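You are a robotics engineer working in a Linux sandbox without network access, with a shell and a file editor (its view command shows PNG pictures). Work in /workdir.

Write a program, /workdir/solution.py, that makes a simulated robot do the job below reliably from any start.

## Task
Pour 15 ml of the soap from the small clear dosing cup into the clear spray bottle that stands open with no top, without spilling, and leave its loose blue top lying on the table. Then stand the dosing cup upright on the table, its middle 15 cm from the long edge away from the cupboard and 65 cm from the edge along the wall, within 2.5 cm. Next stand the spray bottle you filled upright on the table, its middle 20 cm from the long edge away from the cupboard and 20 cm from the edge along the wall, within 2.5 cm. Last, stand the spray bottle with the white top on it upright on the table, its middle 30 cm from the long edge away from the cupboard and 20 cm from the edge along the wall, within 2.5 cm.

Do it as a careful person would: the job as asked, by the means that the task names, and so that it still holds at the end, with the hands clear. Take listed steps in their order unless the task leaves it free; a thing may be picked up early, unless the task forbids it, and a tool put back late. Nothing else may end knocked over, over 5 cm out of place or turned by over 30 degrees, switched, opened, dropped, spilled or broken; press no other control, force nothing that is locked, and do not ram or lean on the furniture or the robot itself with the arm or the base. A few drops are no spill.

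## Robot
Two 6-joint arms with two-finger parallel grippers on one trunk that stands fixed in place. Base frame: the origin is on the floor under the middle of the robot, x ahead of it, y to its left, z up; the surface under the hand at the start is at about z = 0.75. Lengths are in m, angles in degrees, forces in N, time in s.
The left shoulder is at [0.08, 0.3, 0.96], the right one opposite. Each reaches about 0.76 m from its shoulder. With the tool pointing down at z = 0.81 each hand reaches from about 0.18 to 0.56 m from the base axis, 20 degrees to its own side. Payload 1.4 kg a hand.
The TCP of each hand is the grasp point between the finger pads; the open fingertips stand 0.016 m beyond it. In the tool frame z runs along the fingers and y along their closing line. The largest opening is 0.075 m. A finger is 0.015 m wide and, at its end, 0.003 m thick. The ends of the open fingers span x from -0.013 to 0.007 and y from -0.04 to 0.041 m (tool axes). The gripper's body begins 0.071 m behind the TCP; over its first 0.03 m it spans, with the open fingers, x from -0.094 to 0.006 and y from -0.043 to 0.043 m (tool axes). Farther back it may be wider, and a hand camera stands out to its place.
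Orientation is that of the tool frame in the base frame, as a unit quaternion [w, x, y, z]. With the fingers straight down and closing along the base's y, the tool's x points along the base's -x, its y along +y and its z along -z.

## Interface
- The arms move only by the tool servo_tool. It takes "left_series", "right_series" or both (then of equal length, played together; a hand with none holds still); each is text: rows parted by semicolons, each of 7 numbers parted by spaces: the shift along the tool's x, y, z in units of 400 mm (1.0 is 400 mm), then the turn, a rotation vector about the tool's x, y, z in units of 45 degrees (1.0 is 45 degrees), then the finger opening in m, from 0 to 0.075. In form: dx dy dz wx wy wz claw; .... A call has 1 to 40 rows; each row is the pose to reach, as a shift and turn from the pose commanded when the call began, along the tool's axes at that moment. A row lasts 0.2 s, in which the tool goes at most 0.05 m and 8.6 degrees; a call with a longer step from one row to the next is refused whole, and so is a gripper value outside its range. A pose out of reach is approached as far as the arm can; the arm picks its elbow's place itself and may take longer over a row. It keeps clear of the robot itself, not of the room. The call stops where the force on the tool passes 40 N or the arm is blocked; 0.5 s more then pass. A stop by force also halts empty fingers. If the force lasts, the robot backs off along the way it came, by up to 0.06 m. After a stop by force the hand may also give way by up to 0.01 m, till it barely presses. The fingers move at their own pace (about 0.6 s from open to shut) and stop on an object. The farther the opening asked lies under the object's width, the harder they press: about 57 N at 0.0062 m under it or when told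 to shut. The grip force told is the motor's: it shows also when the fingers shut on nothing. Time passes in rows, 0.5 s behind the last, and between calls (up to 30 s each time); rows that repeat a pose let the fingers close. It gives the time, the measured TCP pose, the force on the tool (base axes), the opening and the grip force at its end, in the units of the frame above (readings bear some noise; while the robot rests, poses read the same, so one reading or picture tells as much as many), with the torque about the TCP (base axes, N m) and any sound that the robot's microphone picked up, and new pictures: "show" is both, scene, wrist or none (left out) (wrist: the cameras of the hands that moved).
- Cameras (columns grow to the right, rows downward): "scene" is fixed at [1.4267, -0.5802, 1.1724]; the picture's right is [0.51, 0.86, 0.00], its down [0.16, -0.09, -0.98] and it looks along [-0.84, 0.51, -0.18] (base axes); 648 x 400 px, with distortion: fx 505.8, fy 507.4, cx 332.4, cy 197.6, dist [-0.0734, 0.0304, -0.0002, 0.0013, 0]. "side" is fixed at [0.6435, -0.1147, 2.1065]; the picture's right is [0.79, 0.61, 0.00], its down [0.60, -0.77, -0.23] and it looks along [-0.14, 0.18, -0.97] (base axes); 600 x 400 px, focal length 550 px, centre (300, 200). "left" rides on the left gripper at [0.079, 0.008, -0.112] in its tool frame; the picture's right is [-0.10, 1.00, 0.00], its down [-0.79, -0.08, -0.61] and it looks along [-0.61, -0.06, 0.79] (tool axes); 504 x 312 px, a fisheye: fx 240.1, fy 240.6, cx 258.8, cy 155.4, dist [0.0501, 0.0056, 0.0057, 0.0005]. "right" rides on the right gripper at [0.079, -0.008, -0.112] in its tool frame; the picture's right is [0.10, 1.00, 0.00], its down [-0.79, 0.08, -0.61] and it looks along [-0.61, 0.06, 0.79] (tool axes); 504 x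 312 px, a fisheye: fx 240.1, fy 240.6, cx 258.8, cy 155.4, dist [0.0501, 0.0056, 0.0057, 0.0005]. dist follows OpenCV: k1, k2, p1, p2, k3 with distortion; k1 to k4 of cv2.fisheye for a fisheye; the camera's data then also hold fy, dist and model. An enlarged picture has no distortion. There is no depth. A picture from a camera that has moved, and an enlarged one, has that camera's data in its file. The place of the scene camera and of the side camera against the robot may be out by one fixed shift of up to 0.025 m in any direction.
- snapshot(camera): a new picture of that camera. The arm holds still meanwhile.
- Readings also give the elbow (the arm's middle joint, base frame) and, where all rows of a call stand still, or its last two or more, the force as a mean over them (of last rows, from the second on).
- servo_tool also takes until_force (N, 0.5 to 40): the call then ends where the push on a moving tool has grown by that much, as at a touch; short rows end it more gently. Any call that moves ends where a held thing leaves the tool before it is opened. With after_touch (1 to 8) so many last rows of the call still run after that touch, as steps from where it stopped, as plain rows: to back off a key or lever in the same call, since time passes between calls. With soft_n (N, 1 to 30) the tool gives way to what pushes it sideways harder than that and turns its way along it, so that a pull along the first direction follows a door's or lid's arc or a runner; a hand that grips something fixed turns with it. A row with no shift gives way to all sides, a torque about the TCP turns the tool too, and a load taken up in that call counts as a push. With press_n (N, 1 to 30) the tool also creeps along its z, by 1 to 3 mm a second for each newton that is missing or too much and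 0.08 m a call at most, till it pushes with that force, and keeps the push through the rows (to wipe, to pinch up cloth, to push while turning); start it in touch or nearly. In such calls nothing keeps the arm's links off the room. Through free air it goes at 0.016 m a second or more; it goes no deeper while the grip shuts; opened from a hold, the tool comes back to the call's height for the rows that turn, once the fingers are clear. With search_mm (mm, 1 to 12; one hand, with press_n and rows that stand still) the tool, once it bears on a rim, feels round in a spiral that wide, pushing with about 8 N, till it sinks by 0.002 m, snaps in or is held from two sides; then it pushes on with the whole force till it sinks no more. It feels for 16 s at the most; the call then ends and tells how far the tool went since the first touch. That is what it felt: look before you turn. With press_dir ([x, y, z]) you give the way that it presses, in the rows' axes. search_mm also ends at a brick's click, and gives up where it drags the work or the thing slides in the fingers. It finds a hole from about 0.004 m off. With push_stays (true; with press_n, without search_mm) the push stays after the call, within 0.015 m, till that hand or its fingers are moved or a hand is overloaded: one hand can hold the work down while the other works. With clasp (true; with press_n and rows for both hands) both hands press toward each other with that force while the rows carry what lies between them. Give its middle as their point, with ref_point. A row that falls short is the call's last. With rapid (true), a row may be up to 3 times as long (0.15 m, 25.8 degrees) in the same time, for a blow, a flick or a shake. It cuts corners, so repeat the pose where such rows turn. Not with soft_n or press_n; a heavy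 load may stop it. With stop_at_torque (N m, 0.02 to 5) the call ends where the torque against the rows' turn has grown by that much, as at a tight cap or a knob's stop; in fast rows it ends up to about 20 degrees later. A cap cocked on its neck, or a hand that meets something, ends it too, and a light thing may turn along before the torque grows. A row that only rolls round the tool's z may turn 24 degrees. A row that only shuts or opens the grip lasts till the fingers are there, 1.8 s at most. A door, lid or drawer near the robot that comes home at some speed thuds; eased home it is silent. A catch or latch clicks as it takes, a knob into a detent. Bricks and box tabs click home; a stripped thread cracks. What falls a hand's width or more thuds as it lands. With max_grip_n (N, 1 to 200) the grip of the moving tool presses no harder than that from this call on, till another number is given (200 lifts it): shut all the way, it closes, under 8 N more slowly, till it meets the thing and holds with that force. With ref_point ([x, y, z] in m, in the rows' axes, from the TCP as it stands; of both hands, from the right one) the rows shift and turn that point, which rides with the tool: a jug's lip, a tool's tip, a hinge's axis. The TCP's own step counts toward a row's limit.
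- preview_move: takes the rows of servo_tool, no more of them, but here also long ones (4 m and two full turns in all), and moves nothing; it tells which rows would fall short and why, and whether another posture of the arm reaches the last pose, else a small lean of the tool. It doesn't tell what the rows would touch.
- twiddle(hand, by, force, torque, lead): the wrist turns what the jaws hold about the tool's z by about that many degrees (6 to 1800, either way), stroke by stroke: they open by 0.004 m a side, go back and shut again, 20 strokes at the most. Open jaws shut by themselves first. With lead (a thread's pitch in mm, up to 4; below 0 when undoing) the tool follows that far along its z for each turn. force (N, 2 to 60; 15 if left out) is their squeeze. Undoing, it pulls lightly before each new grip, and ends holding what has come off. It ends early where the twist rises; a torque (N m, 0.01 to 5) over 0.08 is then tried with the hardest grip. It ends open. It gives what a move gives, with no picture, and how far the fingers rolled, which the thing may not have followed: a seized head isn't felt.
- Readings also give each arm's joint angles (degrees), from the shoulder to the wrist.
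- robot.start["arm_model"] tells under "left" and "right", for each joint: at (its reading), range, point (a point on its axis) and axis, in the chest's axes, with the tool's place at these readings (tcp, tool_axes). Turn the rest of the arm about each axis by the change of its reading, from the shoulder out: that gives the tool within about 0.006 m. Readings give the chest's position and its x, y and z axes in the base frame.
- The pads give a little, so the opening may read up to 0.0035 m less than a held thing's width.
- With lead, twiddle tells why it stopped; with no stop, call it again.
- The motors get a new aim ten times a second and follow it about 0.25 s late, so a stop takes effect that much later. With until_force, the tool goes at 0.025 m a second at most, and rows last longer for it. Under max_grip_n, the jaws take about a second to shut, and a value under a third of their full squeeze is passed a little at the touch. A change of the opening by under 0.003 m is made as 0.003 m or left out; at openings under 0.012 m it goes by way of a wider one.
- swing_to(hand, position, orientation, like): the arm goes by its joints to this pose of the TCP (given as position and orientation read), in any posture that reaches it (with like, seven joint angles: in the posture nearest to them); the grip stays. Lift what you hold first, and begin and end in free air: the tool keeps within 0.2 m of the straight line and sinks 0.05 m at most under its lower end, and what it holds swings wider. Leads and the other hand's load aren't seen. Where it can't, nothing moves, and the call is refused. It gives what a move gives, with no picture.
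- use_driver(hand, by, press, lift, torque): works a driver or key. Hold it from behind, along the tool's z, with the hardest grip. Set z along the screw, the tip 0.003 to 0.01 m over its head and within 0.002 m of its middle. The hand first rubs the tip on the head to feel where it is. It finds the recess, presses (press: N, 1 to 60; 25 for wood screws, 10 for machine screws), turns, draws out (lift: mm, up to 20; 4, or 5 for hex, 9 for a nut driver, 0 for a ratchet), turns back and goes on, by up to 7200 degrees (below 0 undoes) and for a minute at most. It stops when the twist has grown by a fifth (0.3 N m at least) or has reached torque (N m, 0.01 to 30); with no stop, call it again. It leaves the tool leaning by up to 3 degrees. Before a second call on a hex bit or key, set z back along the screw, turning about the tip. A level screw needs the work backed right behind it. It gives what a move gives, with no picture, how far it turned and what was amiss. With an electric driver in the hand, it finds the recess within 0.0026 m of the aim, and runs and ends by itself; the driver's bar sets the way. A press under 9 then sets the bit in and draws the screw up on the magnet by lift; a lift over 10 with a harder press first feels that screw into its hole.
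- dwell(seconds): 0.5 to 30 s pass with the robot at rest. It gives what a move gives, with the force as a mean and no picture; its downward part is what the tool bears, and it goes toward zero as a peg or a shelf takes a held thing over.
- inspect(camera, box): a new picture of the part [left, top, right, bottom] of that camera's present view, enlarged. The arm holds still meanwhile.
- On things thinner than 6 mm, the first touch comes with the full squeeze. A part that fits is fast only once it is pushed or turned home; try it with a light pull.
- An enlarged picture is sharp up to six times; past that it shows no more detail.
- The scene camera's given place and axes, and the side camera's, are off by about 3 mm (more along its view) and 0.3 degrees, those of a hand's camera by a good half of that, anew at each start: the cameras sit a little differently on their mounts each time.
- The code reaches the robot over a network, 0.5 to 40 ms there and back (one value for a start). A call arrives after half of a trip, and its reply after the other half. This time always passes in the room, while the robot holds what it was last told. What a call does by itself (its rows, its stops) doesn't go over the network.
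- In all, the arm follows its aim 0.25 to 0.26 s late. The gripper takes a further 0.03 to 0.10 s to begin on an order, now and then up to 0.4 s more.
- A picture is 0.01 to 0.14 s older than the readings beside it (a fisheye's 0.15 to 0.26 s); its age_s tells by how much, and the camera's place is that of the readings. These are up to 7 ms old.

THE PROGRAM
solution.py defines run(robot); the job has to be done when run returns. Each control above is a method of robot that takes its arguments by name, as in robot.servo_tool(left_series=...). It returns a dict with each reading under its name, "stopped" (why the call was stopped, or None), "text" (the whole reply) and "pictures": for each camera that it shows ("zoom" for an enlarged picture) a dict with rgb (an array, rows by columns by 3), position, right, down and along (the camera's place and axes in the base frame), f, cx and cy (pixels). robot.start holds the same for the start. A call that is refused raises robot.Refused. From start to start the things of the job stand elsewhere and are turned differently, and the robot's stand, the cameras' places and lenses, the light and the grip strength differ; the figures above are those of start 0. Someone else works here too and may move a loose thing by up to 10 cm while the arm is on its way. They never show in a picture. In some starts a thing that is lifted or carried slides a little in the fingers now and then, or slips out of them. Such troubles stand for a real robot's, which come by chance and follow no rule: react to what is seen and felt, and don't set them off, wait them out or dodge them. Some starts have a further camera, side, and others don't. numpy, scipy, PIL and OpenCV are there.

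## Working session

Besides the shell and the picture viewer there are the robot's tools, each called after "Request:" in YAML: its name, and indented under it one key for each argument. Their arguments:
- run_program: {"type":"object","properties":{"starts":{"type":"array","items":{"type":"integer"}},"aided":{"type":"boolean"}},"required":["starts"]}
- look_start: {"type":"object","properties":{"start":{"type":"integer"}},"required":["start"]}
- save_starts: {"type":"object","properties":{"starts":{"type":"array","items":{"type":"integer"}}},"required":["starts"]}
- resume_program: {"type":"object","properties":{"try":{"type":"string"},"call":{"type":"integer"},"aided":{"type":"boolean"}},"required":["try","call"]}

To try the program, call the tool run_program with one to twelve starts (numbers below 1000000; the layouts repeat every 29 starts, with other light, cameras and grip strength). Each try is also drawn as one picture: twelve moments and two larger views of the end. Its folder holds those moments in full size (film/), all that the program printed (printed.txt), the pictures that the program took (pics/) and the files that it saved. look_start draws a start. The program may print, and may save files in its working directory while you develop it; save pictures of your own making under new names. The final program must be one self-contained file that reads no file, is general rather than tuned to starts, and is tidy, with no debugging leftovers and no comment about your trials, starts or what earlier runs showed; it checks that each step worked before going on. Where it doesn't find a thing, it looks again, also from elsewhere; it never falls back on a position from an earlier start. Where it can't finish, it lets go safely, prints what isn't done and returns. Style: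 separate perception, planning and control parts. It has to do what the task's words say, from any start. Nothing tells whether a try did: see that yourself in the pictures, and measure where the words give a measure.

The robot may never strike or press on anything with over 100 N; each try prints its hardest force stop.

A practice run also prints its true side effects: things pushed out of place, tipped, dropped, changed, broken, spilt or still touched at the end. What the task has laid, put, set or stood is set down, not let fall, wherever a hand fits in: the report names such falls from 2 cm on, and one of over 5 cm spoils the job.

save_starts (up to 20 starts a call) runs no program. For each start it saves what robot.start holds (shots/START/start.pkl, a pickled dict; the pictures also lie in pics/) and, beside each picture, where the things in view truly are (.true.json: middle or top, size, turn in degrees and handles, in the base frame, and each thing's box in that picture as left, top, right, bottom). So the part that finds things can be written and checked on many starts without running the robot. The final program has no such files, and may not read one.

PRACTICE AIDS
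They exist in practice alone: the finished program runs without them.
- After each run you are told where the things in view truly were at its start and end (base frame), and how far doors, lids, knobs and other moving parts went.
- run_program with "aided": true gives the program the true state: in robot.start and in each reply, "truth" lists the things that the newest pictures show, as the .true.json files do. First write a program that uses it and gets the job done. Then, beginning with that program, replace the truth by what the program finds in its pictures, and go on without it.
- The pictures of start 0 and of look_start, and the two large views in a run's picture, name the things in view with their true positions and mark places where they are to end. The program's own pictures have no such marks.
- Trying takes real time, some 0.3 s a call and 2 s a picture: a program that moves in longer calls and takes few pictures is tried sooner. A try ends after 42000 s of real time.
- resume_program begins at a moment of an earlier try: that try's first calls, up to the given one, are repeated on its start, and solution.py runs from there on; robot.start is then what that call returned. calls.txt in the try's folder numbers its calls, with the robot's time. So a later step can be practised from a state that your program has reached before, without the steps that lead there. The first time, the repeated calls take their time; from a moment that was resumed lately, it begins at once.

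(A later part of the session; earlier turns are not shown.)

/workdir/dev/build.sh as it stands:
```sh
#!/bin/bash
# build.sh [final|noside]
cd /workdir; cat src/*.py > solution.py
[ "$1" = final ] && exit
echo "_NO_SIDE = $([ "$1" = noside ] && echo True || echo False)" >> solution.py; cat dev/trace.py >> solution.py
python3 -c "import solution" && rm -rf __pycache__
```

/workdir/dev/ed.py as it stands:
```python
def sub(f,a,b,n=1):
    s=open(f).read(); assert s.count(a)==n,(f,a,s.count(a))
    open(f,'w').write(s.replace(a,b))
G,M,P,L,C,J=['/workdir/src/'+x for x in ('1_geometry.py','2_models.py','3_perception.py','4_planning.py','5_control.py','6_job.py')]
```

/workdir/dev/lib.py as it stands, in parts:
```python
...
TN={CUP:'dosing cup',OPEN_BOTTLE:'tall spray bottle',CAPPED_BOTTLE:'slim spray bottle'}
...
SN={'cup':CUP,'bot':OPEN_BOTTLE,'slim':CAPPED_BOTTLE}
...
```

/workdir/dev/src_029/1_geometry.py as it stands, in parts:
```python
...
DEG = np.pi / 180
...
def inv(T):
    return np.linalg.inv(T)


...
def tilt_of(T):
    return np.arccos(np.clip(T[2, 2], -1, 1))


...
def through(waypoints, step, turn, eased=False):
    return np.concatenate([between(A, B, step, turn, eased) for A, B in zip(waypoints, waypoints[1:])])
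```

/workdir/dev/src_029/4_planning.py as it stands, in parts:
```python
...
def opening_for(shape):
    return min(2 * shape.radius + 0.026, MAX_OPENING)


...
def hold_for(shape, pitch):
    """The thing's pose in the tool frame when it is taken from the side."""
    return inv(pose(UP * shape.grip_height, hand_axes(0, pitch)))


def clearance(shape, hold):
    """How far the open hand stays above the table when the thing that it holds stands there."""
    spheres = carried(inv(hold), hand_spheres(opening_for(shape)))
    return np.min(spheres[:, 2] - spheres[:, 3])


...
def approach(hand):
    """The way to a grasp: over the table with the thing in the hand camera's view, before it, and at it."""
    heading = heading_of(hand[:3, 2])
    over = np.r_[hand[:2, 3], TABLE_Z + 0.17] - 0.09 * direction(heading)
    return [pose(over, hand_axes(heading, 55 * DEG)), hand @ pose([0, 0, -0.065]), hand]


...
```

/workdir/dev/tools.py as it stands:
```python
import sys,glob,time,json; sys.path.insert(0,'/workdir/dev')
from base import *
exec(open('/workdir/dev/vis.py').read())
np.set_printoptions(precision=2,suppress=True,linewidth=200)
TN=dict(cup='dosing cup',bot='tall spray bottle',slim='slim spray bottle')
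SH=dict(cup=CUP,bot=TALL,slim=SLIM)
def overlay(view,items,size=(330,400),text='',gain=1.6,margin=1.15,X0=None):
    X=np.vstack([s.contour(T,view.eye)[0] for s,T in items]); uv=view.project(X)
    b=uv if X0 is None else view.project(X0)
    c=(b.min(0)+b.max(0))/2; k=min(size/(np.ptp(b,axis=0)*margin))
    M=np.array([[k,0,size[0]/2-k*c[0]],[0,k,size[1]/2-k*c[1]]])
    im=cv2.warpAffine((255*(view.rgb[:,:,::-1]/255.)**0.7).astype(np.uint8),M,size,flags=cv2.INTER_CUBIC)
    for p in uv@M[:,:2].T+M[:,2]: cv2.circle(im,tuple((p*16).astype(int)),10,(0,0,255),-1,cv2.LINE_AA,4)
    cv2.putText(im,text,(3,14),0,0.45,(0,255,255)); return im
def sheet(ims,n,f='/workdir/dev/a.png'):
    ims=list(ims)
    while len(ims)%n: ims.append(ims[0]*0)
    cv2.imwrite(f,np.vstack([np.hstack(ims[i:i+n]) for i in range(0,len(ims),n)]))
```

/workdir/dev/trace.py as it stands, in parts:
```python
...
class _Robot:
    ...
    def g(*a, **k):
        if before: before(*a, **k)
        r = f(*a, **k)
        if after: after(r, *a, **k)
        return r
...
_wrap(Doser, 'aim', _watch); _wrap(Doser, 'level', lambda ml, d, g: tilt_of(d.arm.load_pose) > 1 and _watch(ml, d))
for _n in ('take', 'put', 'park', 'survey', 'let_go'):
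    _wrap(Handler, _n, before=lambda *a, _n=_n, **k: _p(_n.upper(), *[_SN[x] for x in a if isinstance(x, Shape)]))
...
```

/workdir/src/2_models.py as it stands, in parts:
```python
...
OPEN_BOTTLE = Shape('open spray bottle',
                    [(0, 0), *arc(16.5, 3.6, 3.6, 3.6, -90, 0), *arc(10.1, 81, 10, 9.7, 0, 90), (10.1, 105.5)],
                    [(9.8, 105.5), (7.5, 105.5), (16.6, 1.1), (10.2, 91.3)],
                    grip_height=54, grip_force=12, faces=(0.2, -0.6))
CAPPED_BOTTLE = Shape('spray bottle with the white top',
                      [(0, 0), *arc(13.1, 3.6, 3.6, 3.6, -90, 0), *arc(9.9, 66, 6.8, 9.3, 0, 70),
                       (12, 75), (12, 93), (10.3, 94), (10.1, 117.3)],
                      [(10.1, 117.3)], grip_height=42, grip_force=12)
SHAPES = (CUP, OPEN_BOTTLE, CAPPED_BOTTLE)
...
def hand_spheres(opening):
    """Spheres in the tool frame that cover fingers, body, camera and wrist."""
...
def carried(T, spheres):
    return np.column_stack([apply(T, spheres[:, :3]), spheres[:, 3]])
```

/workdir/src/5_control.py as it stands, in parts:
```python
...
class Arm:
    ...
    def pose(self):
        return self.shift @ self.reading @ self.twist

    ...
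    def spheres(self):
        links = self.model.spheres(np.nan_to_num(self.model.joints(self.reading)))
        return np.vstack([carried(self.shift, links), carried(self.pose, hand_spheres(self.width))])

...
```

```bash
cd /workdir/dev; cat > t_g.py <<'EOF'
from lib import *
for shape,hs in ((CAPPED_BOTTLE,(42,44,46,48,52)),(OPEN_BOTTLE,(54,58))):
  for h in hs:
    shape.grip_height=h/1000; out=[]
    for pitch in range(25,51,5):
        hold=hold_for(shape,pitch*DEG); T=pose([.5,0,.75]); hand=T@inv(hold); S=hand_spheres(opening_for(shape)); O=shape.spheres(T)
        way=through(approach(hand),.02,np.pi); g=[]
        for W in way:
            H=carried(W,S); D=cdist(H[:,:3],O[:,:3])-O[:,3]-H[:,3:]; i=np.unravel_index(D.argmin(),D.shape); g.append((D.min(),i))
        k=int(np.argmin([x[0] for x in g])); out.append('%d: gap %.1f (w%d/%d s%d o%d) clr %.0f'%(pitch,g[k][0]*1e3,k,len(way),*g[k][1],clearance(shape,hold)*1e3))
    print(shape.name[:4],h,' | '.join(out))
EOF
python3 t_g.py
```

```text
spra 42 25: gap 6.5 (w8/10 s0 o2) clr 0 | 30: gap 6.5 (w8/10 s0 o2) clr 12 | 35: gap 6.6 (w7/9 s0 o2) clr 25 | 40: gap 6.6 (w7/9 s0 o2) clr 28 | 45: gap 6.6 (w7/9 s0 o2) clr 27 | 50: gap 6.6 (w7/9 s0 o2) clr 27
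spra 44 25: gap 6.8 (w8/10 s0 o2) clr 2 | 30: gap 6.8 (w7/9 s0 o2) clr 14 | 35: gap 6.8 (w7/9 s0 o3) clr 27 | 40: gap 6.7 (w7/9 s0 o3) clr 30 | 45: gap 6.6 (w7/9 s0 o3) clr 29 | 50: gap 6.5 (w7/9 s0 o3) clr 29
spra 46 25: gap 6.7 (w8/10 s0 o3) clr 4 | 30: gap 6.6 (w7/9 s0 o3) clr 16 | 35: gap 6.5 (w7/9 s0 o3) clr 29 | 40: gap 6.4 (w7/9 s0 o3) clr 32 | 45: gap 6.4 (w7/9 s0 o3) clr 31 | 50: gap 6.3 (w7/9 s0 o3) clr 31
spra 48 25: gap 6.5 (w7/9 s0 o3) clr 6 | 30: gap 6.4 (w7/9 s0 o3) clr 18 | 35: gap 6.3 (w7/9 s0 o3) clr 31 | 40: gap 6.3 (w7/9 s0 o3) clr 34 | 45: gap 6.2 (w7/9 s0 o3) clr 33 | 50: gap 6.2 (w7/9 s0 o3) clr 33
spra 52 25: gap 6.4 (w7/9 s0 o3) clr 10 | 30: gap 6.4 (w7/9 s0 o3) clr 22 | 35: gap 6.4 (w7/9 s0 o3) clr 35 | 40: gap 6.4 (w7/9 s0 o3) clr 38 | 45: gap 6.4 (w7/9 s0 o3) clr 37 | 50: gap 6.4 (w7/9 s0 o3) clr 37
open 54 25: gap 6.4 (w7/9 s0 o4) clr 12 | 30: gap 6.3 (w7/9 s0 o4) clr 24 | 35: gap 6.3 (w7/9 s0 o4) clr 37 | 40: gap 6.2 (w7/9 s0 o4) clr 40 | 45: gap 6.2 (w7/9 s0 o4) clr 39 | 50: gap 6.2 (w7/9 s0 o4) clr 39
open 58 25: gap 6.4 (w7/9 s0 o4) clr 16 | 30: gap 6.4 (w7/9 s0 o4) clr 28 | 35: gap 6.4 (w7/9 s0 o4) clr 41 | 40: gap 6.4 (w7/9 s0 o4) clr 44 | 45: gap 6.4 (w6/8 s0 o4) clr 43 | 50: gap 6.4 (w6/8 s0 o4) clr 43
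```

```bash
cd /workdir/dev; sed -n '70,200p' fake.py; sed 's/^V=.*/V=False; import os; CAPPED_BOTTLE.grip_height=float(os.environ["H"])/' fake.py > /tmp/fake_h.py; for h in .042 .046 .052; do H=$h python3 /tmp/fake_h.py 0 15 25; done
```

```text
    F=_fitof(view,shape); d=apply(F.pose,shape.middle)-apply(expected,shape.middle)
    ok=norm(d)<1.3*reach+.003 and np.arccos(min(1,F.pose[:3,2]@expected[:3,2]))<3*lean+3*DEG
    return F._replace(pose=align(expected,F.pose)@expected) if ok else F._replace(pose=expected,score=.3)
def fit_held(view,shape,before,hand): return fit(view,shape,before,.02,6*DEG)
def refine(view,shape,T,*a): return fit(view,shape,T,.004,2*DEG)
def likely_places(view,shape): return [np.r_[R.P[shape][:2,3],.75]]
def find_table(v): return R.table
_find_clutter=find_clutter
def find_clutter(*a): return R.clutter
def soap_amount(F,sh,T): return R.ml[sh]
_ch=chosen
def chosen(p,why):
    if V: print('  %5.1f plan'%R.t,why,'%.2f'%p.cost,'cpu %.1f'%(time.process_time()-c0))
    R.worst=max(getattr(R,'worst',(0,'')),(round(float(p.cost),2),why)); return _ch(p,why)
def go(i,hook=None):
    global R,c0
    R=Fake(i,hook); c0=time.process_time(); print('%2d'%i,end=' '); 
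    import io,contextlib; b=io.StringIO()
    with (contextlib.nullcontext() if V else contextlib.redirect_stdout(b)): run(R)
    print(b.getvalue().replace('\n',' '),'t %.0f pics %d cpu %.0f ml %.1f spill %.1f'%(R.t,R.n,time.process_time()-c0,R.ml[OPEN_BOTTLE],R.spill),
      np.round([1e3*norm(R.P[s][:3,3]-apply(R.table,[GOALS[s][0],-GOALS[s][1],0])) for s in SHAPES]),'gap %.0f %s'%(R.gap[0]*1e3,R.gap[1]),getattr(R,'worst',''),' '.join(R.log),flush=True)
if __name__=='__main__':
    for i in [int(a) for a in sys.argv[1:] if a!='-v'] or range(29): go(i)
 0 Done.  t 125 pics 203 cpu 22 ml 13.6 spill 0.0 [0. 0. 0.] gap 3 spra t118 (0.51, 'move the spray bottle with the white top') dosi z0 open z0 spra z0
15 Done.  t 129 pics 176 cpu 3 ml 13.7 spill 0.0 [0. 0. 0.] gap 3 spra t122 (0.5, 'move the spray bottle with the white top') dosi z0 open z0 spra z0
25 Done.  t 134 pics 199 cpu 3 ml 13.6 spill 0.0 [1. 0. 0.] gap 3 spra t127 (0.56, 'carry the dosing cup') dosi z0 open z0 spra z0
 0 Done.  t 125 pics 203 cpu 3 ml 13.6 spill 0.0 [0. 0. 0.] gap 6 open t94 (0.43, 'move the spray bottle with the white top') dosi z0 open z0 spra z0
15 Done.  t 129 pics 176 cpu 3 ml 13.7 spill 0.0 [0. 0. 1.] gap 6 open t81 (0.42, 'move the spray bottle with the white top') dosi z0 open z0 spra z0
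25 Done.  t 134 pics 199 cpu 3 ml 13.6 spill 0.0 [1. 0. 0.] gap 6 open t88 (0.56, 'carry the dosing cup') dosi z0 open z0 spra z0
 0 Done.  t 123 pics 202 cpu 3 ml 13.6 spill 0.0 [0. 0. 0.] gap 6 spra t105 (0.31, 'move the spray bottle with the white top') dosi z0 open z0 spra z0
15 Done.  t 127 pics 175 cpu 3 ml 13.7 spill 0.0 [0. 0. 0.] gap 6 spra t108 (0.33, 'carry the dosing cup') dosi z0 open z0 spra z0
25 Done.  t 134 pics 199 cpu 3 ml 13.6 spill 0.0 [1. 0. 0.] gap 6 spra t114 (0.56, 'carry the dosing cup') dosi z0 open z0 spra z0
```

```bash
cd /workdir/dev; cat > t_z.py <<'EOF'
from lib import *
Z={'cup':[],'bot':[],'slim':[]}
for d in sorted(glob.glob('/workdir/runs/029*')+glob.glob('/workdir/runs/030*')+glob.glob('/workdir/runs/027*')):
    S=pickle.load(open(d+'/trace.pkl','rb'))
    for f in S['fits']:
        if f[4]==.02 and f[5]==DEG and tilt_of(f[3])<.1 and .772<f[3][2,3]<.79:
            t=f[11][TN[SN[f[2]]]]; Z[f[2]].append(round((t['centre'][2]-t['size'][2]/2-.78)*1e3))
for k,v in Z.items(): print(k,dict(zip(*[x.tolist() for x in np.unique(v,return_counts=True)])))
EOF
python3 t_z.py
```

```text
cup {-7: 6, -6: 9, -5: 10, -4: 4, -3: 8, -2: 5, -1: 1, 0: 5, 1: 2, 2: 2, 3: 2, 5: 4, 6: 4, 7: 2, 8: 1, 9: 1, 11: 1, 12: 1, 14: 1}
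bot {-24: 1, -12: 1, -8: 1, -7: 18, -6: 16, -5: 20, -4: 9, -3: 14, -2: 7, -1: 12, 0: 10, 1: 4, 4: 1}
slim {-29: 2, -28: 2, -24: 1, -22: 1, -8: 2, -7: 6, -6: 23, -5: 21, -4: 8, -3: 9, -2: 7, -1: 7, 0: 6, 1: 4, 2: 1, 4: 1}
```

```bash
cd /workdir/dev; python3 - <<'EOF'
from ed import *
sub(M,'grip_height=42','grip_height=46')
EOF
sed -i "s/for _n in ('take', 'put', 'park'/for _n in ('take', 'put', 'set_down', 'park'/" trace.py
python3 fake.py 0 5 21 22 | cut -c1-150; ./build.sh
```

```text
 0 Done.  t 125 pics 203 cpu 3 ml 13.6 spill 0.0 [0. 0. 0.] gap 6 open t94 (0.43, 'move the spray bottle with the white top') dosi z0 open z0 spra z0
 5 Done.  t 145 pics 186 cpu 3 ml 13.6 spill 0.0 [0. 0. 0.] gap 6 open t108 (1.46, 'carry the dosing cup') dosi z0 open z0 spra z0
21 Done.  t 144 pics 191 cpu 4 ml 13.6 spill 0.0 [1. 0. 0.] gap 6 open t108 (0.98, 'carry the open spray bottle') dosi z0 open z0 spra z0
22 Done.  t 156 pics 224 cpu 5 ml 13.6 spill 0.0 [0. 0. 0.] gap 6 spra t150 (0.42, 'move the spray bottle with the white top') open z0 dosi z0 open z0
```

Request:
run_program:
  starts: [347,339,333,326,325,341,317,340,329,332]
  aided: true

```text
start 347: the program ran to its end; ended at 76 s after 85 calls; force stops 0; side effects: none; picture: runs/031_start347/film.png
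truly, at the start (base frame, m): dosing cup middle [0.481, -0.274, 0.774], turned -56.0 degrees; tall spray bottle middle [0.459, -0.08, 0.803], turned -63.0 degrees; table top top [0.7, -0.175, 0.75], turned 0.0 degrees; slim spray bottle middle [0.5, 0.12, 0.795], turned 0.0 degrees; white spray button middle [0.5, 0.12, 0.859], slid to -0.0 (shut 0.0, open 0.005); spray hood middle [0.5, 0.12, 0.856], turned 0.0 degrees; spray top middle [0.5, 0.12, 0.803], turned 0.0 degrees; jar lid middle [0.59, -0.35, 0.779], turned 0.0 degrees; travel jar middle [0.59, -0.35, 0.766], turned 0.0 degrees; bottle cap middle [0.6, -0.48, 0.831], turned -85.0 degrees; medium travel bottle middle [0.6, -0.48, 0.793], turned -85.0 degrees; spray top middle [0.65, 0.132, 0.762], turned 0.0 degrees; sponge middle [0.72, -0.35, 0.766]; bottle cap middle [0.69, -0.485, 0.831], turned -95.0 degrees; medium travel bottle middle [0.69, -0.485, 0.793], turned -95.0 degrees; blue spray button middle [0.65, 0.069, 0.762], slid to -0.0 (shut 0.0, open 0.005)
truly, at the end (base frame, m): dosing cup middle [0.481, -0.274, 0.774], turned -56.0 degrees; tall spray bottle middle [0.459, -0.08, 0.803], turned -63.0 degrees; table top top [0.7, -0.175, 0.75], turned 0.0 degrees; slim spray bottle middle [0.5, 0.12, 0.795], turned 0.0 degrees; white spray button middle [0.5, 0.12, 0.859], slid to -0.0 (shut 0.0, open 0.005); spray hood middle [0.5, 0.12, 0.856], turned 0.0 degrees; spray top middle [0.5, 0.12, 0.803], turned 0.0 degrees; jar lid middle [0.59, -0.35, 0.779], turned 0.0 degrees; travel jar middle [0.59, -0.35, 0.766], turned 0.0 degrees; bottle cap middle [0.6, -0.48, 0.831], turned -85.0 degrees; medium travel bottle middle [0.6, -0.48, 0.793], turned -85.0 degrees; spray top middle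 [0.65, 0.132, 0.762], turned 0.0 degrees; blue spray button middle [0.65, 0.069, 0.762], slid to -0.0 (shut 0.0, open 0.005); bottle cap middle [0.69, -0.485, 0.831], turned -95.0 degrees
truly, parts that move: white spray button slides from 0 (shut) to 5 (open) mm: -0 at the start, -0 to -0 on the way, -0 at the end; blue spray button slides from 0 (shut) to 5 (open) mm: -0 at the start, -0 to -0 on the way, -0 at the end
Starting over: the dosing cup is not where it was.
it
    score = scan(view, view.contour(shape, T), shifts, 0.0008)
  File "solution.py", line 387, in scan
    seen = view.sample(field, X + shifts.reshape(-1, 1, 3))
  File "solution.py", line 347, in sample
    return cv2.remap(image, self.project(X).astype(np.float32), None, cv2.INTER_LINEAR)
           ~~~~~~~~~^^^^^^^^^^^^^^^^^^^^^^^^^^^^^^^^^^^^^^^^^^^^^^^^^^^^^^^^^^^^^^^^^^^
cv2.error: OpenCV(4.12.0) /io/opencv/modules/imgproc/src/imgwarp.cpp:1713: error: (-215:Assertion failed) dst.cols < SHRT_MAX && dst.rows < SHRT_MAX && src.cols < SHRT_MAX && src.rows < SHRT_MAX in function 'remap'


pictures 74 MB 359 real 241 cpu 42 []

start 339: the program ran to its end; ended at 261 s after 342 calls; force stops 0; side effects: none; picture: runs/031_start339/film.png
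truly, at the start (base frame, m): dosing cup middle [0.702, -0.106, 0.774], turned 179.0 degrees; tall spray bottle middle [0.435, 0.0, 0.803], turned -6.0 degrees; table top top [0.85, -0.175, 0.75], turned 0.0 degrees; slim spray bottle middle [0.65, 0.12, 0.795], turned 0.0 degrees; white spray button middle [0.65, 0.12, 0.859], slid to -0.0 (shut 0.0, open 0.005); spray hood middle [0.65, 0.12, 0.856], turned 0.0 degrees; spray top middle [0.65, 0.12, 0.803], turned 0.0 degrees; jar lid middle [0.74, -0.35, 0.779], turned 0.0 degrees; travel jar middle [0.74, -0.35, 0.766], turned 0.0 degrees; bottle cap middle [0.75, -0.48, 0.831], turned -85.0 degrees; medium travel bottle middle [0.75, -0.48, 0.793], turned -85.0 degrees
truly, at the end (base frame, m): dosing cup middle [0.538, -0.196, 0.774], turned -174.0 degrees; tall spray bottle middle [0.585, 0.251, 0.803], turned 26.0 degrees; table top top [0.85, -0.175, 0.75], turned 0.0 degrees; slim spray bottle middle [0.685, 0.252, 0.795], turned -11.0 degrees; white spray button middle [0.685, 0.252, 0.859], slid to -0.0 (shut 0.0, open 0.005); spray hood middle [0.685, 0.252, 0.856], turned -11.0 degrees; spray top middle [0.685, 0.252, 0.803], turned -11.0 degrees
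truly, parts that move: white spray button slides from 0 (shut) to 5 (open) mm: -0 at the start, -0 to -0 on the way, -0 at the end; blue spray button slides from 0 (shut) to 5 (open) mm: -0 at the start, -0 to -0 on the way, -0 at the end; pump swivel turns from 0 (shut) to 360 (open) degrees: 0 at the start, 0 to 0 on the way, 0 at the end; soap pump slides from 0 (shut) to 11 (open) mm: -0 at the start, -0 to -0 on the way, -0 at the end
Starting over: the spray bottle with the white top has slid in the fingers.
Done.
pictures 258 MB 415 real 2320 cpu 76 [' 187.1 SLIPPED']

start 333: the program ran to its end; ended at 201 s after 266 calls; force stops 0; side effects: none; picture: runs/031_start333/film.png
truly, at the start (base frame, m): dosing cup middle [0.648, -0.154, 0.774], turned -131.0 degrees; tall spray bottle middle [0.573, -0.052, 0.803], turned -13.0 degrees; table top top [0.75, -0.175, 0.75], turned 0.0 degrees; slim spray bottle middle [0.55, 0.12, 0.795], turned 0.0 degrees; white spray button middle [0.55, 0.12, 0.859], slid to -0.0 (shut 0.0, open 0.005); spray hood middle [0.55, 0.12, 0.856], turned 0.0 degrees; spray top middle [0.55, 0.12, 0.803], turned 0.0 degrees; jar lid middle [0.64, -0.35, 0.779], turned 0.0 degrees; travel jar middle [0.64, -0.35, 0.766], turned 0.0 degrees; bottle cap middle [0.65, -0.48, 0.831], turned -85.0 degrees; medium travel bottle middle [0.65, -0.48, 0.793], turned -85.0 degrees; spray top middle [0.7, 0.132, 0.762], turned 0.0 degrees; bottle cap middle [0.74, -0.485, 0.831], turned -95.0 degrees; sponge middle [0.77, -0.35, 0.766]; medium travel bottle middle [0.74, -0.485, 0.793], turned -95.0 degrees; blue spray button middle [0.7, 0.069, 0.762], slid to -0.0 (shut 0.0, open 0.005)
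truly, at the end (base frame, m): dosing cup middle [0.437, -0.198, 0.774], turned -167.0 degrees; tall spray bottle middle [0.488, 0.249, 0.803], turned 2.0 degrees; table top top [0.75, -0.175, 0.75], turned 0.0 degrees; slim spray bottle middle [0.586, 0.251, 0.795], turned 47.0 degrees; white spray button middle [0.586, 0.251, 0.859], slid to -0.0 (shut 0.0, open 0.005); spray hood middle [0.586, 0.251, 0.856], turned 47.0 degrees; spray top middle [0.586, 0.251, 0.803], turned 47.0 degrees; jar lid middle [0.64, -0.35, 0.779], turned 0.0 degrees; travel jar middle [0.64, -0.35, 0.766], turned 0.0 degrees; bottle cap middle [0.65, -0.48, 0.831], turned -85.0 degrees; medium travel bottle middle [0.65, -0.48, 0.793], turned -85.0 degrees
truly, parts that move: white spray button slides from 0 (shut) to 5 (open) mm: -0 at the start, -0 to -0 on the way, -0 at the end; blue spray button slides from 0 (shut) to 5 (open) mm: -0 at the start, -0 to -0 on the way, -0 at the end; pump swivel turns from 0 (shut) to 360 (open) degrees: 0 at the start, 0 to 0 on the way, 0 at the end; soap pump slides from 0 (shut) to 11 (open) mm: -0 at the start, -0 to -0 on the way, -0 at the end
Done.
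pictures 202 MB 434 real 2340 cpu 54 []

start 326: the program ran to its end; ended at 203 s after 274 calls; force stops 0; side effects: none; picture: runs/031_start326/film.png
truly, at the start (base frame, m): dosing cup middle [0.64, -0.181, 0.774], turned -25.0 degrees; tall spray bottle middle [0.432, 0.128, 0.803], turned 8.0 degrees; table top top [0.75, -0.175, 0.75], turned 0.0 degrees; slim spray bottle middle [0.55, 0.12, 0.795], turned 0.0 degrees; white spray button middle [0.55, 0.12, 0.859], slid to -0.0 (shut 0.0, open 0.005); spray hood middle [0.55, 0.12, 0.856], turned 0.0 degrees; spray top middle [0.55, 0.12, 0.803], turned 0.0 degrees; jar lid middle [0.64, -0.35, 0.779], turned 0.0 degrees; travel jar middle [0.64, -0.35, 0.766], turned 0.0 degrees; bottle cap middle [0.65, -0.48, 0.831], turned -85.0 degrees; medium travel bottle middle [0.65, -0.48, 0.793], turned -85.0 degrees; spray top middle [0.7, 0.132, 0.762], turned 0.0 degrees; bottle cap middle [0.74, -0.485, 0.831], turned -95.0 degrees; sponge middle [0.77, -0.35, 0.766]; blue spray button middle [0.7, 0.069, 0.762], slid to -0.0 (shut 0.0, open 0.005); medium travel bottle middle [0.74, -0.485, 0.793], turned -95.0 degrees
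truly, at the end (base frame, m): dosing cup middle [0.441, -0.198, 0.774], turned -57.0 degrees; tall spray bottle middle [0.487, 0.253, 0.803], turned 59.0 degrees; table top top [0.75, -0.175, 0.75], turned 0.0 degrees; slim spray bottle middle [0.583, 0.251, 0.795], turned -8.0 degrees; white spray button middle [0.583, 0.251, 0.859], slid to -0.0 (shut 0.0, open 0.005); spray hood middle [0.583, 0.251, 0.856], turned -8.0 degrees; spray top middle [0.583, 0.251, 0.803], turned -8.0 degrees; jar lid middle [0.64, -0.35, 0.779], turned 0.0 degrees; travel jar middle [0.64, -0.35, 0.766], turned 0.0 degrees; bottle cap middle [0.65, -0.48, 0.831], turned -85.0 degrees; medium travel bottle middle [0.65, -0.48, 0.793], turned -85.0 degrees
truly, parts that move: white spray button slides from 0 (shut) to 5 (open) mm: -0 at the start, -0 to -0 on the way, -0 at the end; blue spray button slides from 0 (shut) to 5 (open) mm: -0 at the start, -0 to -0 on the way, -0 at the end; pump swivel turns from 0 (shut) to 360 (open) degrees: 0 at the start, 0 to 0 on the way, 0 at the end; soap pump slides from 0 (shut) to 11 (open) mm: -0 at the start, -0 to -0 on the way, -0 at the end
Done.
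pictures 211 MB 703 real 2250 cpu 62 []

start 325: the program ran to its end; ended at 220 s after 246 calls; force stops 0; side effects: none; picture: runs/031_start325/film.png
truly, at the start (base frame, m): dosing cup middle [0.685, -0.054, 0.774], turned -163.0 degrees; tall spray bottle middle [0.551, 0.025, 0.803], turned 46.0 degrees; table top top [0.75, -0.125, 0.75], turned 0.0 degrees; slim spray bottle middle [0.55, 0.17, 0.795], turned 0.0 degrees; white spray button middle [0.55, 0.17, 0.859], slid to -0.0 (shut 0.0, open 0.005); spray hood middle [0.55, 0.17, 0.856], turned 0.0 degrees; spray top middle [0.55, 0.17, 0.803], turned 0.0 degrees; jar lid middle [0.64, -0.3, 0.779], turned 0.0 degrees; travel jar middle [0.64, -0.3, 0.766], turned 0.0 degrees; bottle cap middle [0.65, -0.43, 0.831], turned -85.0 degrees; medium travel bottle middle [0.65, -0.43, 0.793], turned -85.0 degrees; spray top middle [0.7, 0.182, 0.762], turned 0.0 degrees; bottle cap middle [0.74, -0.435, 0.831], turned -95.0 degrees; blue spray button middle [0.7, 0.119, 0.762], slid to -0.0 (shut 0.0, open 0.005); medium travel bottle middle [0.74, -0.435, 0.793], turned -95.0 degrees; sponge middle [0.77, -0.3, 0.766]
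truly, at the end (base frame, m): dosing cup middle [0.435, -0.145, 0.774], turned 154.0 degrees; tall spray bottle middle [0.491, 0.296, 0.803], turned 61.0 degrees; table top top [0.75, -0.125, 0.75], turned 0.0 degrees; slim spray bottle middle [0.586, 0.295, 0.795], turned 39.0 degrees; white spray button middle [0.586, 0.295, 0.859], slid to -0.0 (shut 0.0, open 0.005); spray hood middle [0.586, 0.295, 0.856], turned 39.0 degrees; spray top middle [0.586, 0.295, 0.803], turned 39.0 degrees; jar lid middle [0.64, -0.3, 0.779], turned 0.0 degrees; travel jar middle [0.64, -0.3, 0.766], turned 0.0 degrees; bottle cap middle [0.65, -0.43, 0.831], turned -85.0 degrees; medium travel bottle middle [0.65, -0.43, 0.793], turned -85.0 degrees; spray top middle [0.7, 0.182, 0.762], turned 0.0 degrees
truly, parts that move: white spray button slides from 0 (shut) to 5 (open) mm: -0 at the start, -0 to -0 on the way, -0 at the end; blue spray button slides from 0 (shut) to 5 (open) mm: -0 at the start, -0 to -0 on the way, -0 at the end; pump swivel turns from 0 (shut) to 360 (open) degrees: 0 at the start, 0 to 0 on the way, 0 at the end; soap pump slides from 0 (shut) to 11 (open) mm: -0 at the start, -0 to -0 on the way, -0 at the end
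Done.
pictures 182 MB 474 real 2557 cpu 73 []

start 341: the program ran to its end; ended at 244 s after 310 calls; force stops 0; side effects: none; picture: runs/031_start341/film.png
truly, at the start (base frame, m): dosing cup middle [0.712, -0.206, 0.774], turned -6.0 degrees; tall spray bottle middle [0.648, -0.015, 0.803], turned -166.0 degrees; table top top [0.8, -0.175, 0.75], turned 0.0 degrees; slim spray bottle middle [0.6, 0.12, 0.795], turned 0.0 degrees; white spray button middle [0.6, 0.12, 0.859], slid to -0.0 (shut 0.0, open 0.005); spray hood middle [0.6, 0.12, 0.856], turned 0.0 degrees; spray top middle [0.6, 0.12, 0.803], turned 0.0 degrees; jar lid middle [0.69, -0.35, 0.779], turned 0.0 degrees; travel jar middle [0.69, -0.35, 0.766], turned 0.0 degrees; bottle cap middle [0.7, -0.48, 0.831], turned -85.0 degrees; medium travel bottle middle [0.7, -0.48, 0.793], turned -85.0 degrees; spray top middle [0.75, 0.132, 0.762], turned 0.0 degrees; bottle cap middle [0.79, -0.485, 0.831], turned -95.0 degrees; sponge middle [0.82, -0.35, 0.766]; blue spray button middle [0.75, 0.069, 0.762], slid to -0.0 (shut 0.0, open 0.005); medium travel bottle middle [0.79, -0.485, 0.793], turned -95.0 degrees
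truly, at the end (base frame, m): dosing cup middle [0.487, -0.198, 0.774], turned 10.0 degrees; tall spray bottle middle [0.537, 0.248, 0.803], turned -141.0 degrees; table top top [0.8, -0.175, 0.75], turned 0.0 degrees; slim spray bottle middle [0.634, 0.249, 0.795], turned 40.0 degrees; white spray button middle [0.634, 0.249, 0.859], slid to -0.0 (shut 0.0, open 0.005); spray hood middle [0.634, 0.249, 0.856], turned 40.0 degrees; spray top middle [0.634, 0.249, 0.803], turned 40.0 degrees; jar lid middle [0.69, -0.35, 0.779], turned 0.0 degrees; travel jar middle [0.69, -0.35, 0.766], turned 0.0 degrees; bottle cap middle [0.7, -0.48, 0.831], turned -85.0 degrees
truly, parts that move: white spray button slides from 0 (shut) to 5 (open) mm: -0 at the start, -0 to -0 on the way, -0 at the end; blue spray button slides from 0 (shut) to 5 (open) mm: -0 at the start, -0 to -0 on the way, -0 at the end; pump swivel turns from 0 (shut) to 360 (open) degrees: 0 at the start, 0 to 0 on the way, 0 at the end; soap pump slides from 0 (shut) to 11 (open) mm: -0 at the start, -0 to -0 on the way, -0 at the end
Done.
pictures 235 MB 327 real 2455 cpu 71 []

start 317: the program ran to its end; ended at 232 s after 269 calls; force stops 0; side effects: none; picture: runs/031_start317/film.png
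truly, at the start (base frame, m): dosing cup middle [0.641, -0.117, 0.774], turned 122.0 degrees; tall spray bottle middle [0.55, -0.022, 0.803], turned -16.0 degrees; table top top [0.75, -0.175, 0.75], turned 0.0 degrees; slim spray bottle middle [0.55, 0.12, 0.795], turned 0.0 degrees; white spray button middle [0.55, 0.12, 0.859], slid to -0.0 (shut 0.0, open 0.005); spray hood middle [0.55, 0.12, 0.856], turned 0.0 degrees; spray top middle [0.55, 0.12, 0.803], turned 0.0 degrees; jar lid middle [0.64, -0.35, 0.779], turned 0.0 degrees; travel jar middle [0.64, -0.35, 0.766], turned 0.0 degrees; bottle cap middle [0.65, -0.48, 0.831], turned -85.0 degrees; medium travel bottle middle [0.65, -0.48, 0.793], turned -85.0 degrees; spray top middle [0.7, 0.132, 0.762], turned 0.0 degrees; bottle cap middle [0.74, -0.485, 0.831], turned -95.0 degrees; sponge middle [0.77, -0.35, 0.766]; blue spray button middle [0.7, 0.069, 0.762], slid to -0.0 (shut 0.0, open 0.005); medium travel bottle middle [0.74, -0.485, 0.793], turned -95.0 degrees
truly, at the end (base frame, m): dosing cup middle [0.44, -0.197, 0.774], turned 94.0 degrees; tall spray bottle middle [0.491, 0.251, 0.803], turned -8.0 degrees; table top top [0.75, -0.175, 0.75], turned 0.0 degrees; slim spray bottle middle [0.583, 0.253, 0.795], turned 39.0 degrees; white spray button middle [0.583, 0.253, 0.859], slid to -0.0 (shut 0.0, open 0.005); spray hood middle [0.583, 0.253, 0.856], turned 39.0 degrees; spray top middle [0.583, 0.253, 0.803], turned 39.0 degrees; jar lid middle [0.64, -0.35, 0.779], turned 0.0 degrees; travel jar middle [0.64, -0.35, 0.766], turned 0.0 degrees; bottle cap middle [0.65, -0.48, 0.831], turned -85.0 degrees; medium travel bottle middle [0.65, -0.48, 0.793], turned -85.0 degrees
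truly, parts that move: white spray button slides from 0 (shut) to 5 (open) mm: -0 at the start, -0 to -0 on the way, -0 at the end; blue spray button slides from 0 (shut) to 5 (open) mm: -0 at the start, -0 to -0 on the way, -0 at the end; pump swivel turns from 0 (shut) to 360 (open) degrees: 0 at the start, 0 to 0 on the way, 0 at the end; soap pump slides from 0 (shut) to 11 (open) mm: -0 at the start, -0 to -0 on the way, -0 at the end
Done.
pictures 203 MB 500 real 2649 cpu 77 [' 103.8 SLIPPED', ' 109.9 SLIPPED', ' 212.4 SLIPPED', ' 214.9 SLIPPED']

start 340: the program ran to its end; ended at 226 s after 263 calls; force stops 0; side effects: none; picture: runs/031_start340/film.png
truly, at the start (base frame, m): dosing cup middle [0.372, -0.091, 0.774], turned 8.0 degrees; tall spray bottle middle [0.537, 0.057, 0.803], turned 149.0 degrees; table top top [0.7, -0.175, 0.75], turned 0.0 degrees; slim spray bottle middle [0.5, 0.12, 0.795], turned 0.0 degrees; white spray button middle [0.5, 0.12, 0.859], slid to -0.0 (shut 0.0, open 0.005); spray hood middle [0.5, 0.12, 0.856], turned 0.0 degrees; spray top middle [0.5, 0.12, 0.803], turned 0.0 degrees; jar lid middle [0.59, -0.35, 0.779], turned 0.0 degrees; travel jar middle [0.59, -0.35, 0.766], turned 0.0 degrees; bottle cap middle [0.6, -0.48, 0.831], turned -85.0 degrees; medium travel bottle middle [0.6, -0.48, 0.793], turned -85.0 degrees; spray top middle [0.65, 0.132, 0.762], turned 0.0 degrees; sponge middle [0.72, -0.35, 0.766]; bottle cap middle [0.69, -0.485, 0.831], turned -95.0 degrees; medium travel bottle middle [0.69, -0.485, 0.793], turned -95.0 degrees; blue spray button middle [0.65, 0.069, 0.762], slid to -0.0 (shut 0.0, open 0.005)
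truly, at the end (base frame, m): dosing cup middle [0.387, -0.2, 0.774], turned 4.0 degrees; tall spray bottle middle [0.43, 0.252, 0.803], turned 141.0 degrees; table top top [0.7, -0.175, 0.75], turned 0.0 degrees; slim spray bottle middle [0.536, 0.246, 0.795], turned -1.0 degrees; white spray button middle [0.536, 0.246, 0.859], slid to -0.0 (shut 0.0, open 0.005); spray hood middle [0.536, 0.246, 0.856], turned -1.0 degrees; spray top middle [0.536, 0.246, 0.803], turned -1.0 degrees; jar lid middle [0.59, -0.35, 0.779], turned 0.0 degrees; travel jar middle [0.59, -0.35, 0.766], turned 0.0 degrees; bottle cap middle [0.6, -0.48, 0.831], turned -85.0 degrees; medium travel bottle middle [0.6, -0.48, 0.793], turned -85.0 degrees; spray top middle [0.65, 0.132, 0.762], turned 0.0 degrees; blue spray button middle [0.65, 0.069, 0.762], slid to -0.0 (shut 0.0, open 0.005); bottle cap middle [0.69, -0.485, 0.831], turned -95.0 degrees; sponge middle [0.72, -0.35, 0.766]; medium travel bottle middle [0.69, -0.485, 0.793], turned -95.0 degrees
truly, parts that move: white spray button slides from 0 (shut) to 5 (open) mm: -0 at the start, -0 to -0 on the way, -0 at the end; blue spray button slides from 0 (shut) to 5 (open) mm: -0 at the start, -0 to -0 on the way, -0 at the end; pump swivel turns from 0 (shut) to 360 (open) degrees: 0 at the start, 0 to 0 on the way, 0 at the end; soap pump slides from 0 (shut) to 11 (open) mm: -0 at the start, -0 to -0 on the way, -0 at the end
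Done.
pictures 197 MB 394 real 2566 cpu 62 ['  53.4 SLIPPED', '  67.4 SLIPPED', ' 212.3 SLIPPED']

start 329: the program ran to its end; ended at 191 s after 260 calls; force stops 0; side effects: none; picture: runs/031_start329/film.png
truly, at the start (base frame, m): dosing cup middle [0.594, -0.061, 0.774], turned 76.0 degrees; tall spray bottle middle [0.551, 0.007, 0.803], turned 0.0 degrees; table top top [0.75, -0.175, 0.75], turned 0.0 degrees; slim spray bottle middle [0.55, 0.12, 0.795], turned 0.0 degrees; white spray button middle [0.55, 0.12, 0.859], slid to -0.0 (shut 0.0, open 0.005); spray hood middle [0.55, 0.12, 0.856], turned 0.0 degrees; spray top middle [0.55, 0.12, 0.803], turned 0.0 degrees; jar lid middle [0.64, -0.35, 0.779], turned 0.0 degrees; travel jar middle [0.64, -0.35, 0.766], turned 0.0 degrees; bottle cap middle [0.65, -0.48, 0.831], turned -85.0 degrees; medium travel bottle middle [0.65, -0.48, 0.793], turned -85.0 degrees; spray top middle [0.7, 0.132, 0.762], turned 0.0 degrees; bottle cap middle [0.74, -0.485, 0.831], turned -95.0 degrees; sponge middle [0.77, -0.35, 0.766]; medium travel bottle middle [0.74, -0.485, 0.793], turned -95.0 degrees; blue spray button middle [0.7, 0.069, 0.762], slid to -0.0 (shut 0.0, open 0.005)
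truly, at the end (base frame, m): dosing cup middle [0.439, -0.198, 0.774], turned 54.0 degrees; tall spray bottle middle [0.486, 0.251, 0.803], turned -8.0 degrees; table top top [0.75, -0.175, 0.75], turned 0.0 degrees; slim spray bottle middle [0.581, 0.25, 0.795], turned -2.0 degrees; white spray button middle [0.581, 0.25, 0.859], slid to -0.0 (shut 0.0, open 0.005); spray hood middle [0.581, 0.25, 0.856], turned -2.0 degrees; spray top middle [0.581, 0.25, 0.803], turned -2.0 degrees; jar lid middle [0.64, -0.35, 0.779], turned 0.0 degrees; travel jar middle [0.64, -0.35, 0.766], turned 0.0 degrees; bottle cap middle [0.65, -0.48, 0.831], turned -85.0 degrees; medium travel bottle middle [0.65, -0.48, 0.793], turned -85.0 degrees
truly, parts that move: white spray button slides from 0 (shut) to 5 (open) mm: -0 at the start, -0 to -0 on the way, -0 at the end; blue spray button slides from 0 (shut) to 5 (open) mm: -0 at the start, -0 to -0 on the way, -0 at the end; pump swivel turns from 0 (shut) to 360 (open) degrees: 0 at the start, 0 to 0 on the way, 0 at the end; soap pump slides from 0 (shut) to 11 (open) mm: -0 at the start, -0 to -0 on the way, -0 at the end
Done.
pictures 199 MB 282 real 2285 cpu 53 []

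start 332: the program ran to its end; ended at 207 s after 246 calls; force stops 0; side effects: none; picture: runs/031_start332/film.png
truly, at the start (base frame, m): dosing cup middle [0.705, -0.179, 0.774], turned -110.0 degrees; tall spray bottle middle [0.501, -0.102, 0.803], turned 56.0 degrees; table top top [0.8, -0.175, 0.75], turned 0.0 degrees; slim spray bottle middle [0.6, 0.12, 0.795], turned 0.0 degrees; white spray button middle [0.6, 0.12, 0.859], slid to -0.0 (shut 0.0, open 0.005); spray hood middle [0.6, 0.12, 0.856], turned 0.0 degrees; spray top middle [0.6, 0.12, 0.803], turned 0.0 degrees; jar lid middle [0.69, -0.35, 0.779], turned 0.0 degrees; travel jar middle [0.69, -0.35, 0.766], turned 0.0 degrees; bottle cap middle [0.7, -0.48, 0.831], turned -85.0 degrees; medium travel bottle middle [0.7, -0.48, 0.793], turned -85.0 degrees; spray top middle [0.75, 0.132, 0.762], turned 0.0 degrees; bottle cap middle [0.79, -0.485, 0.831], turned -95.0 degrees; blue spray button middle [0.75, 0.069, 0.762], slid to -0.0 (shut 0.0, open 0.005); sponge middle [0.82, -0.35, 0.766]; medium travel bottle middle [0.79, -0.485, 0.793], turned -95.0 degrees
truly, at the end (base frame, m): dosing cup middle [0.493, -0.197, 0.774], turned -115.0 degrees; tall spray bottle middle [0.535, 0.255, 0.803], turned 90.0 degrees; table top top [0.8, -0.175, 0.75], turned 0.0 degrees; slim spray bottle middle [0.636, 0.253, 0.795], turned -7.0 degrees; white spray button middle [0.636, 0.253, 0.859], slid to -0.0 (shut 0.0, open 0.005); spray hood middle [0.636, 0.253, 0.856], turned -7.0 degrees; spray top middle [0.636, 0.253, 0.803], turned -7.0 degrees; jar lid middle [0.69, -0.35, 0.779], turned 0.0 degrees; travel jar middle [0.69, -0.35, 0.766], turned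 0.0 degrees
truly, parts that move: white spray button slides from 0 (shut) to 5 (open) mm: -0 at the start, -0 to -0 on the way, -0 at the end; blue spray button slides from 0 (shut) to 5 (open) mm: -0 at the start, -0 to -0 on the way, -0 at the end; pump swivel turns from 0 (shut) to 360 (open) degrees: 0 at the start, 0 to 0 on the way, 0 at the end; soap pump slides from 0 (shut) to 11 (open) mm: -0 at the start, -0 to -0 on the way, -0 at the end
Done.
pictures 176 MB 381 real 2278 cpu 55 []
```

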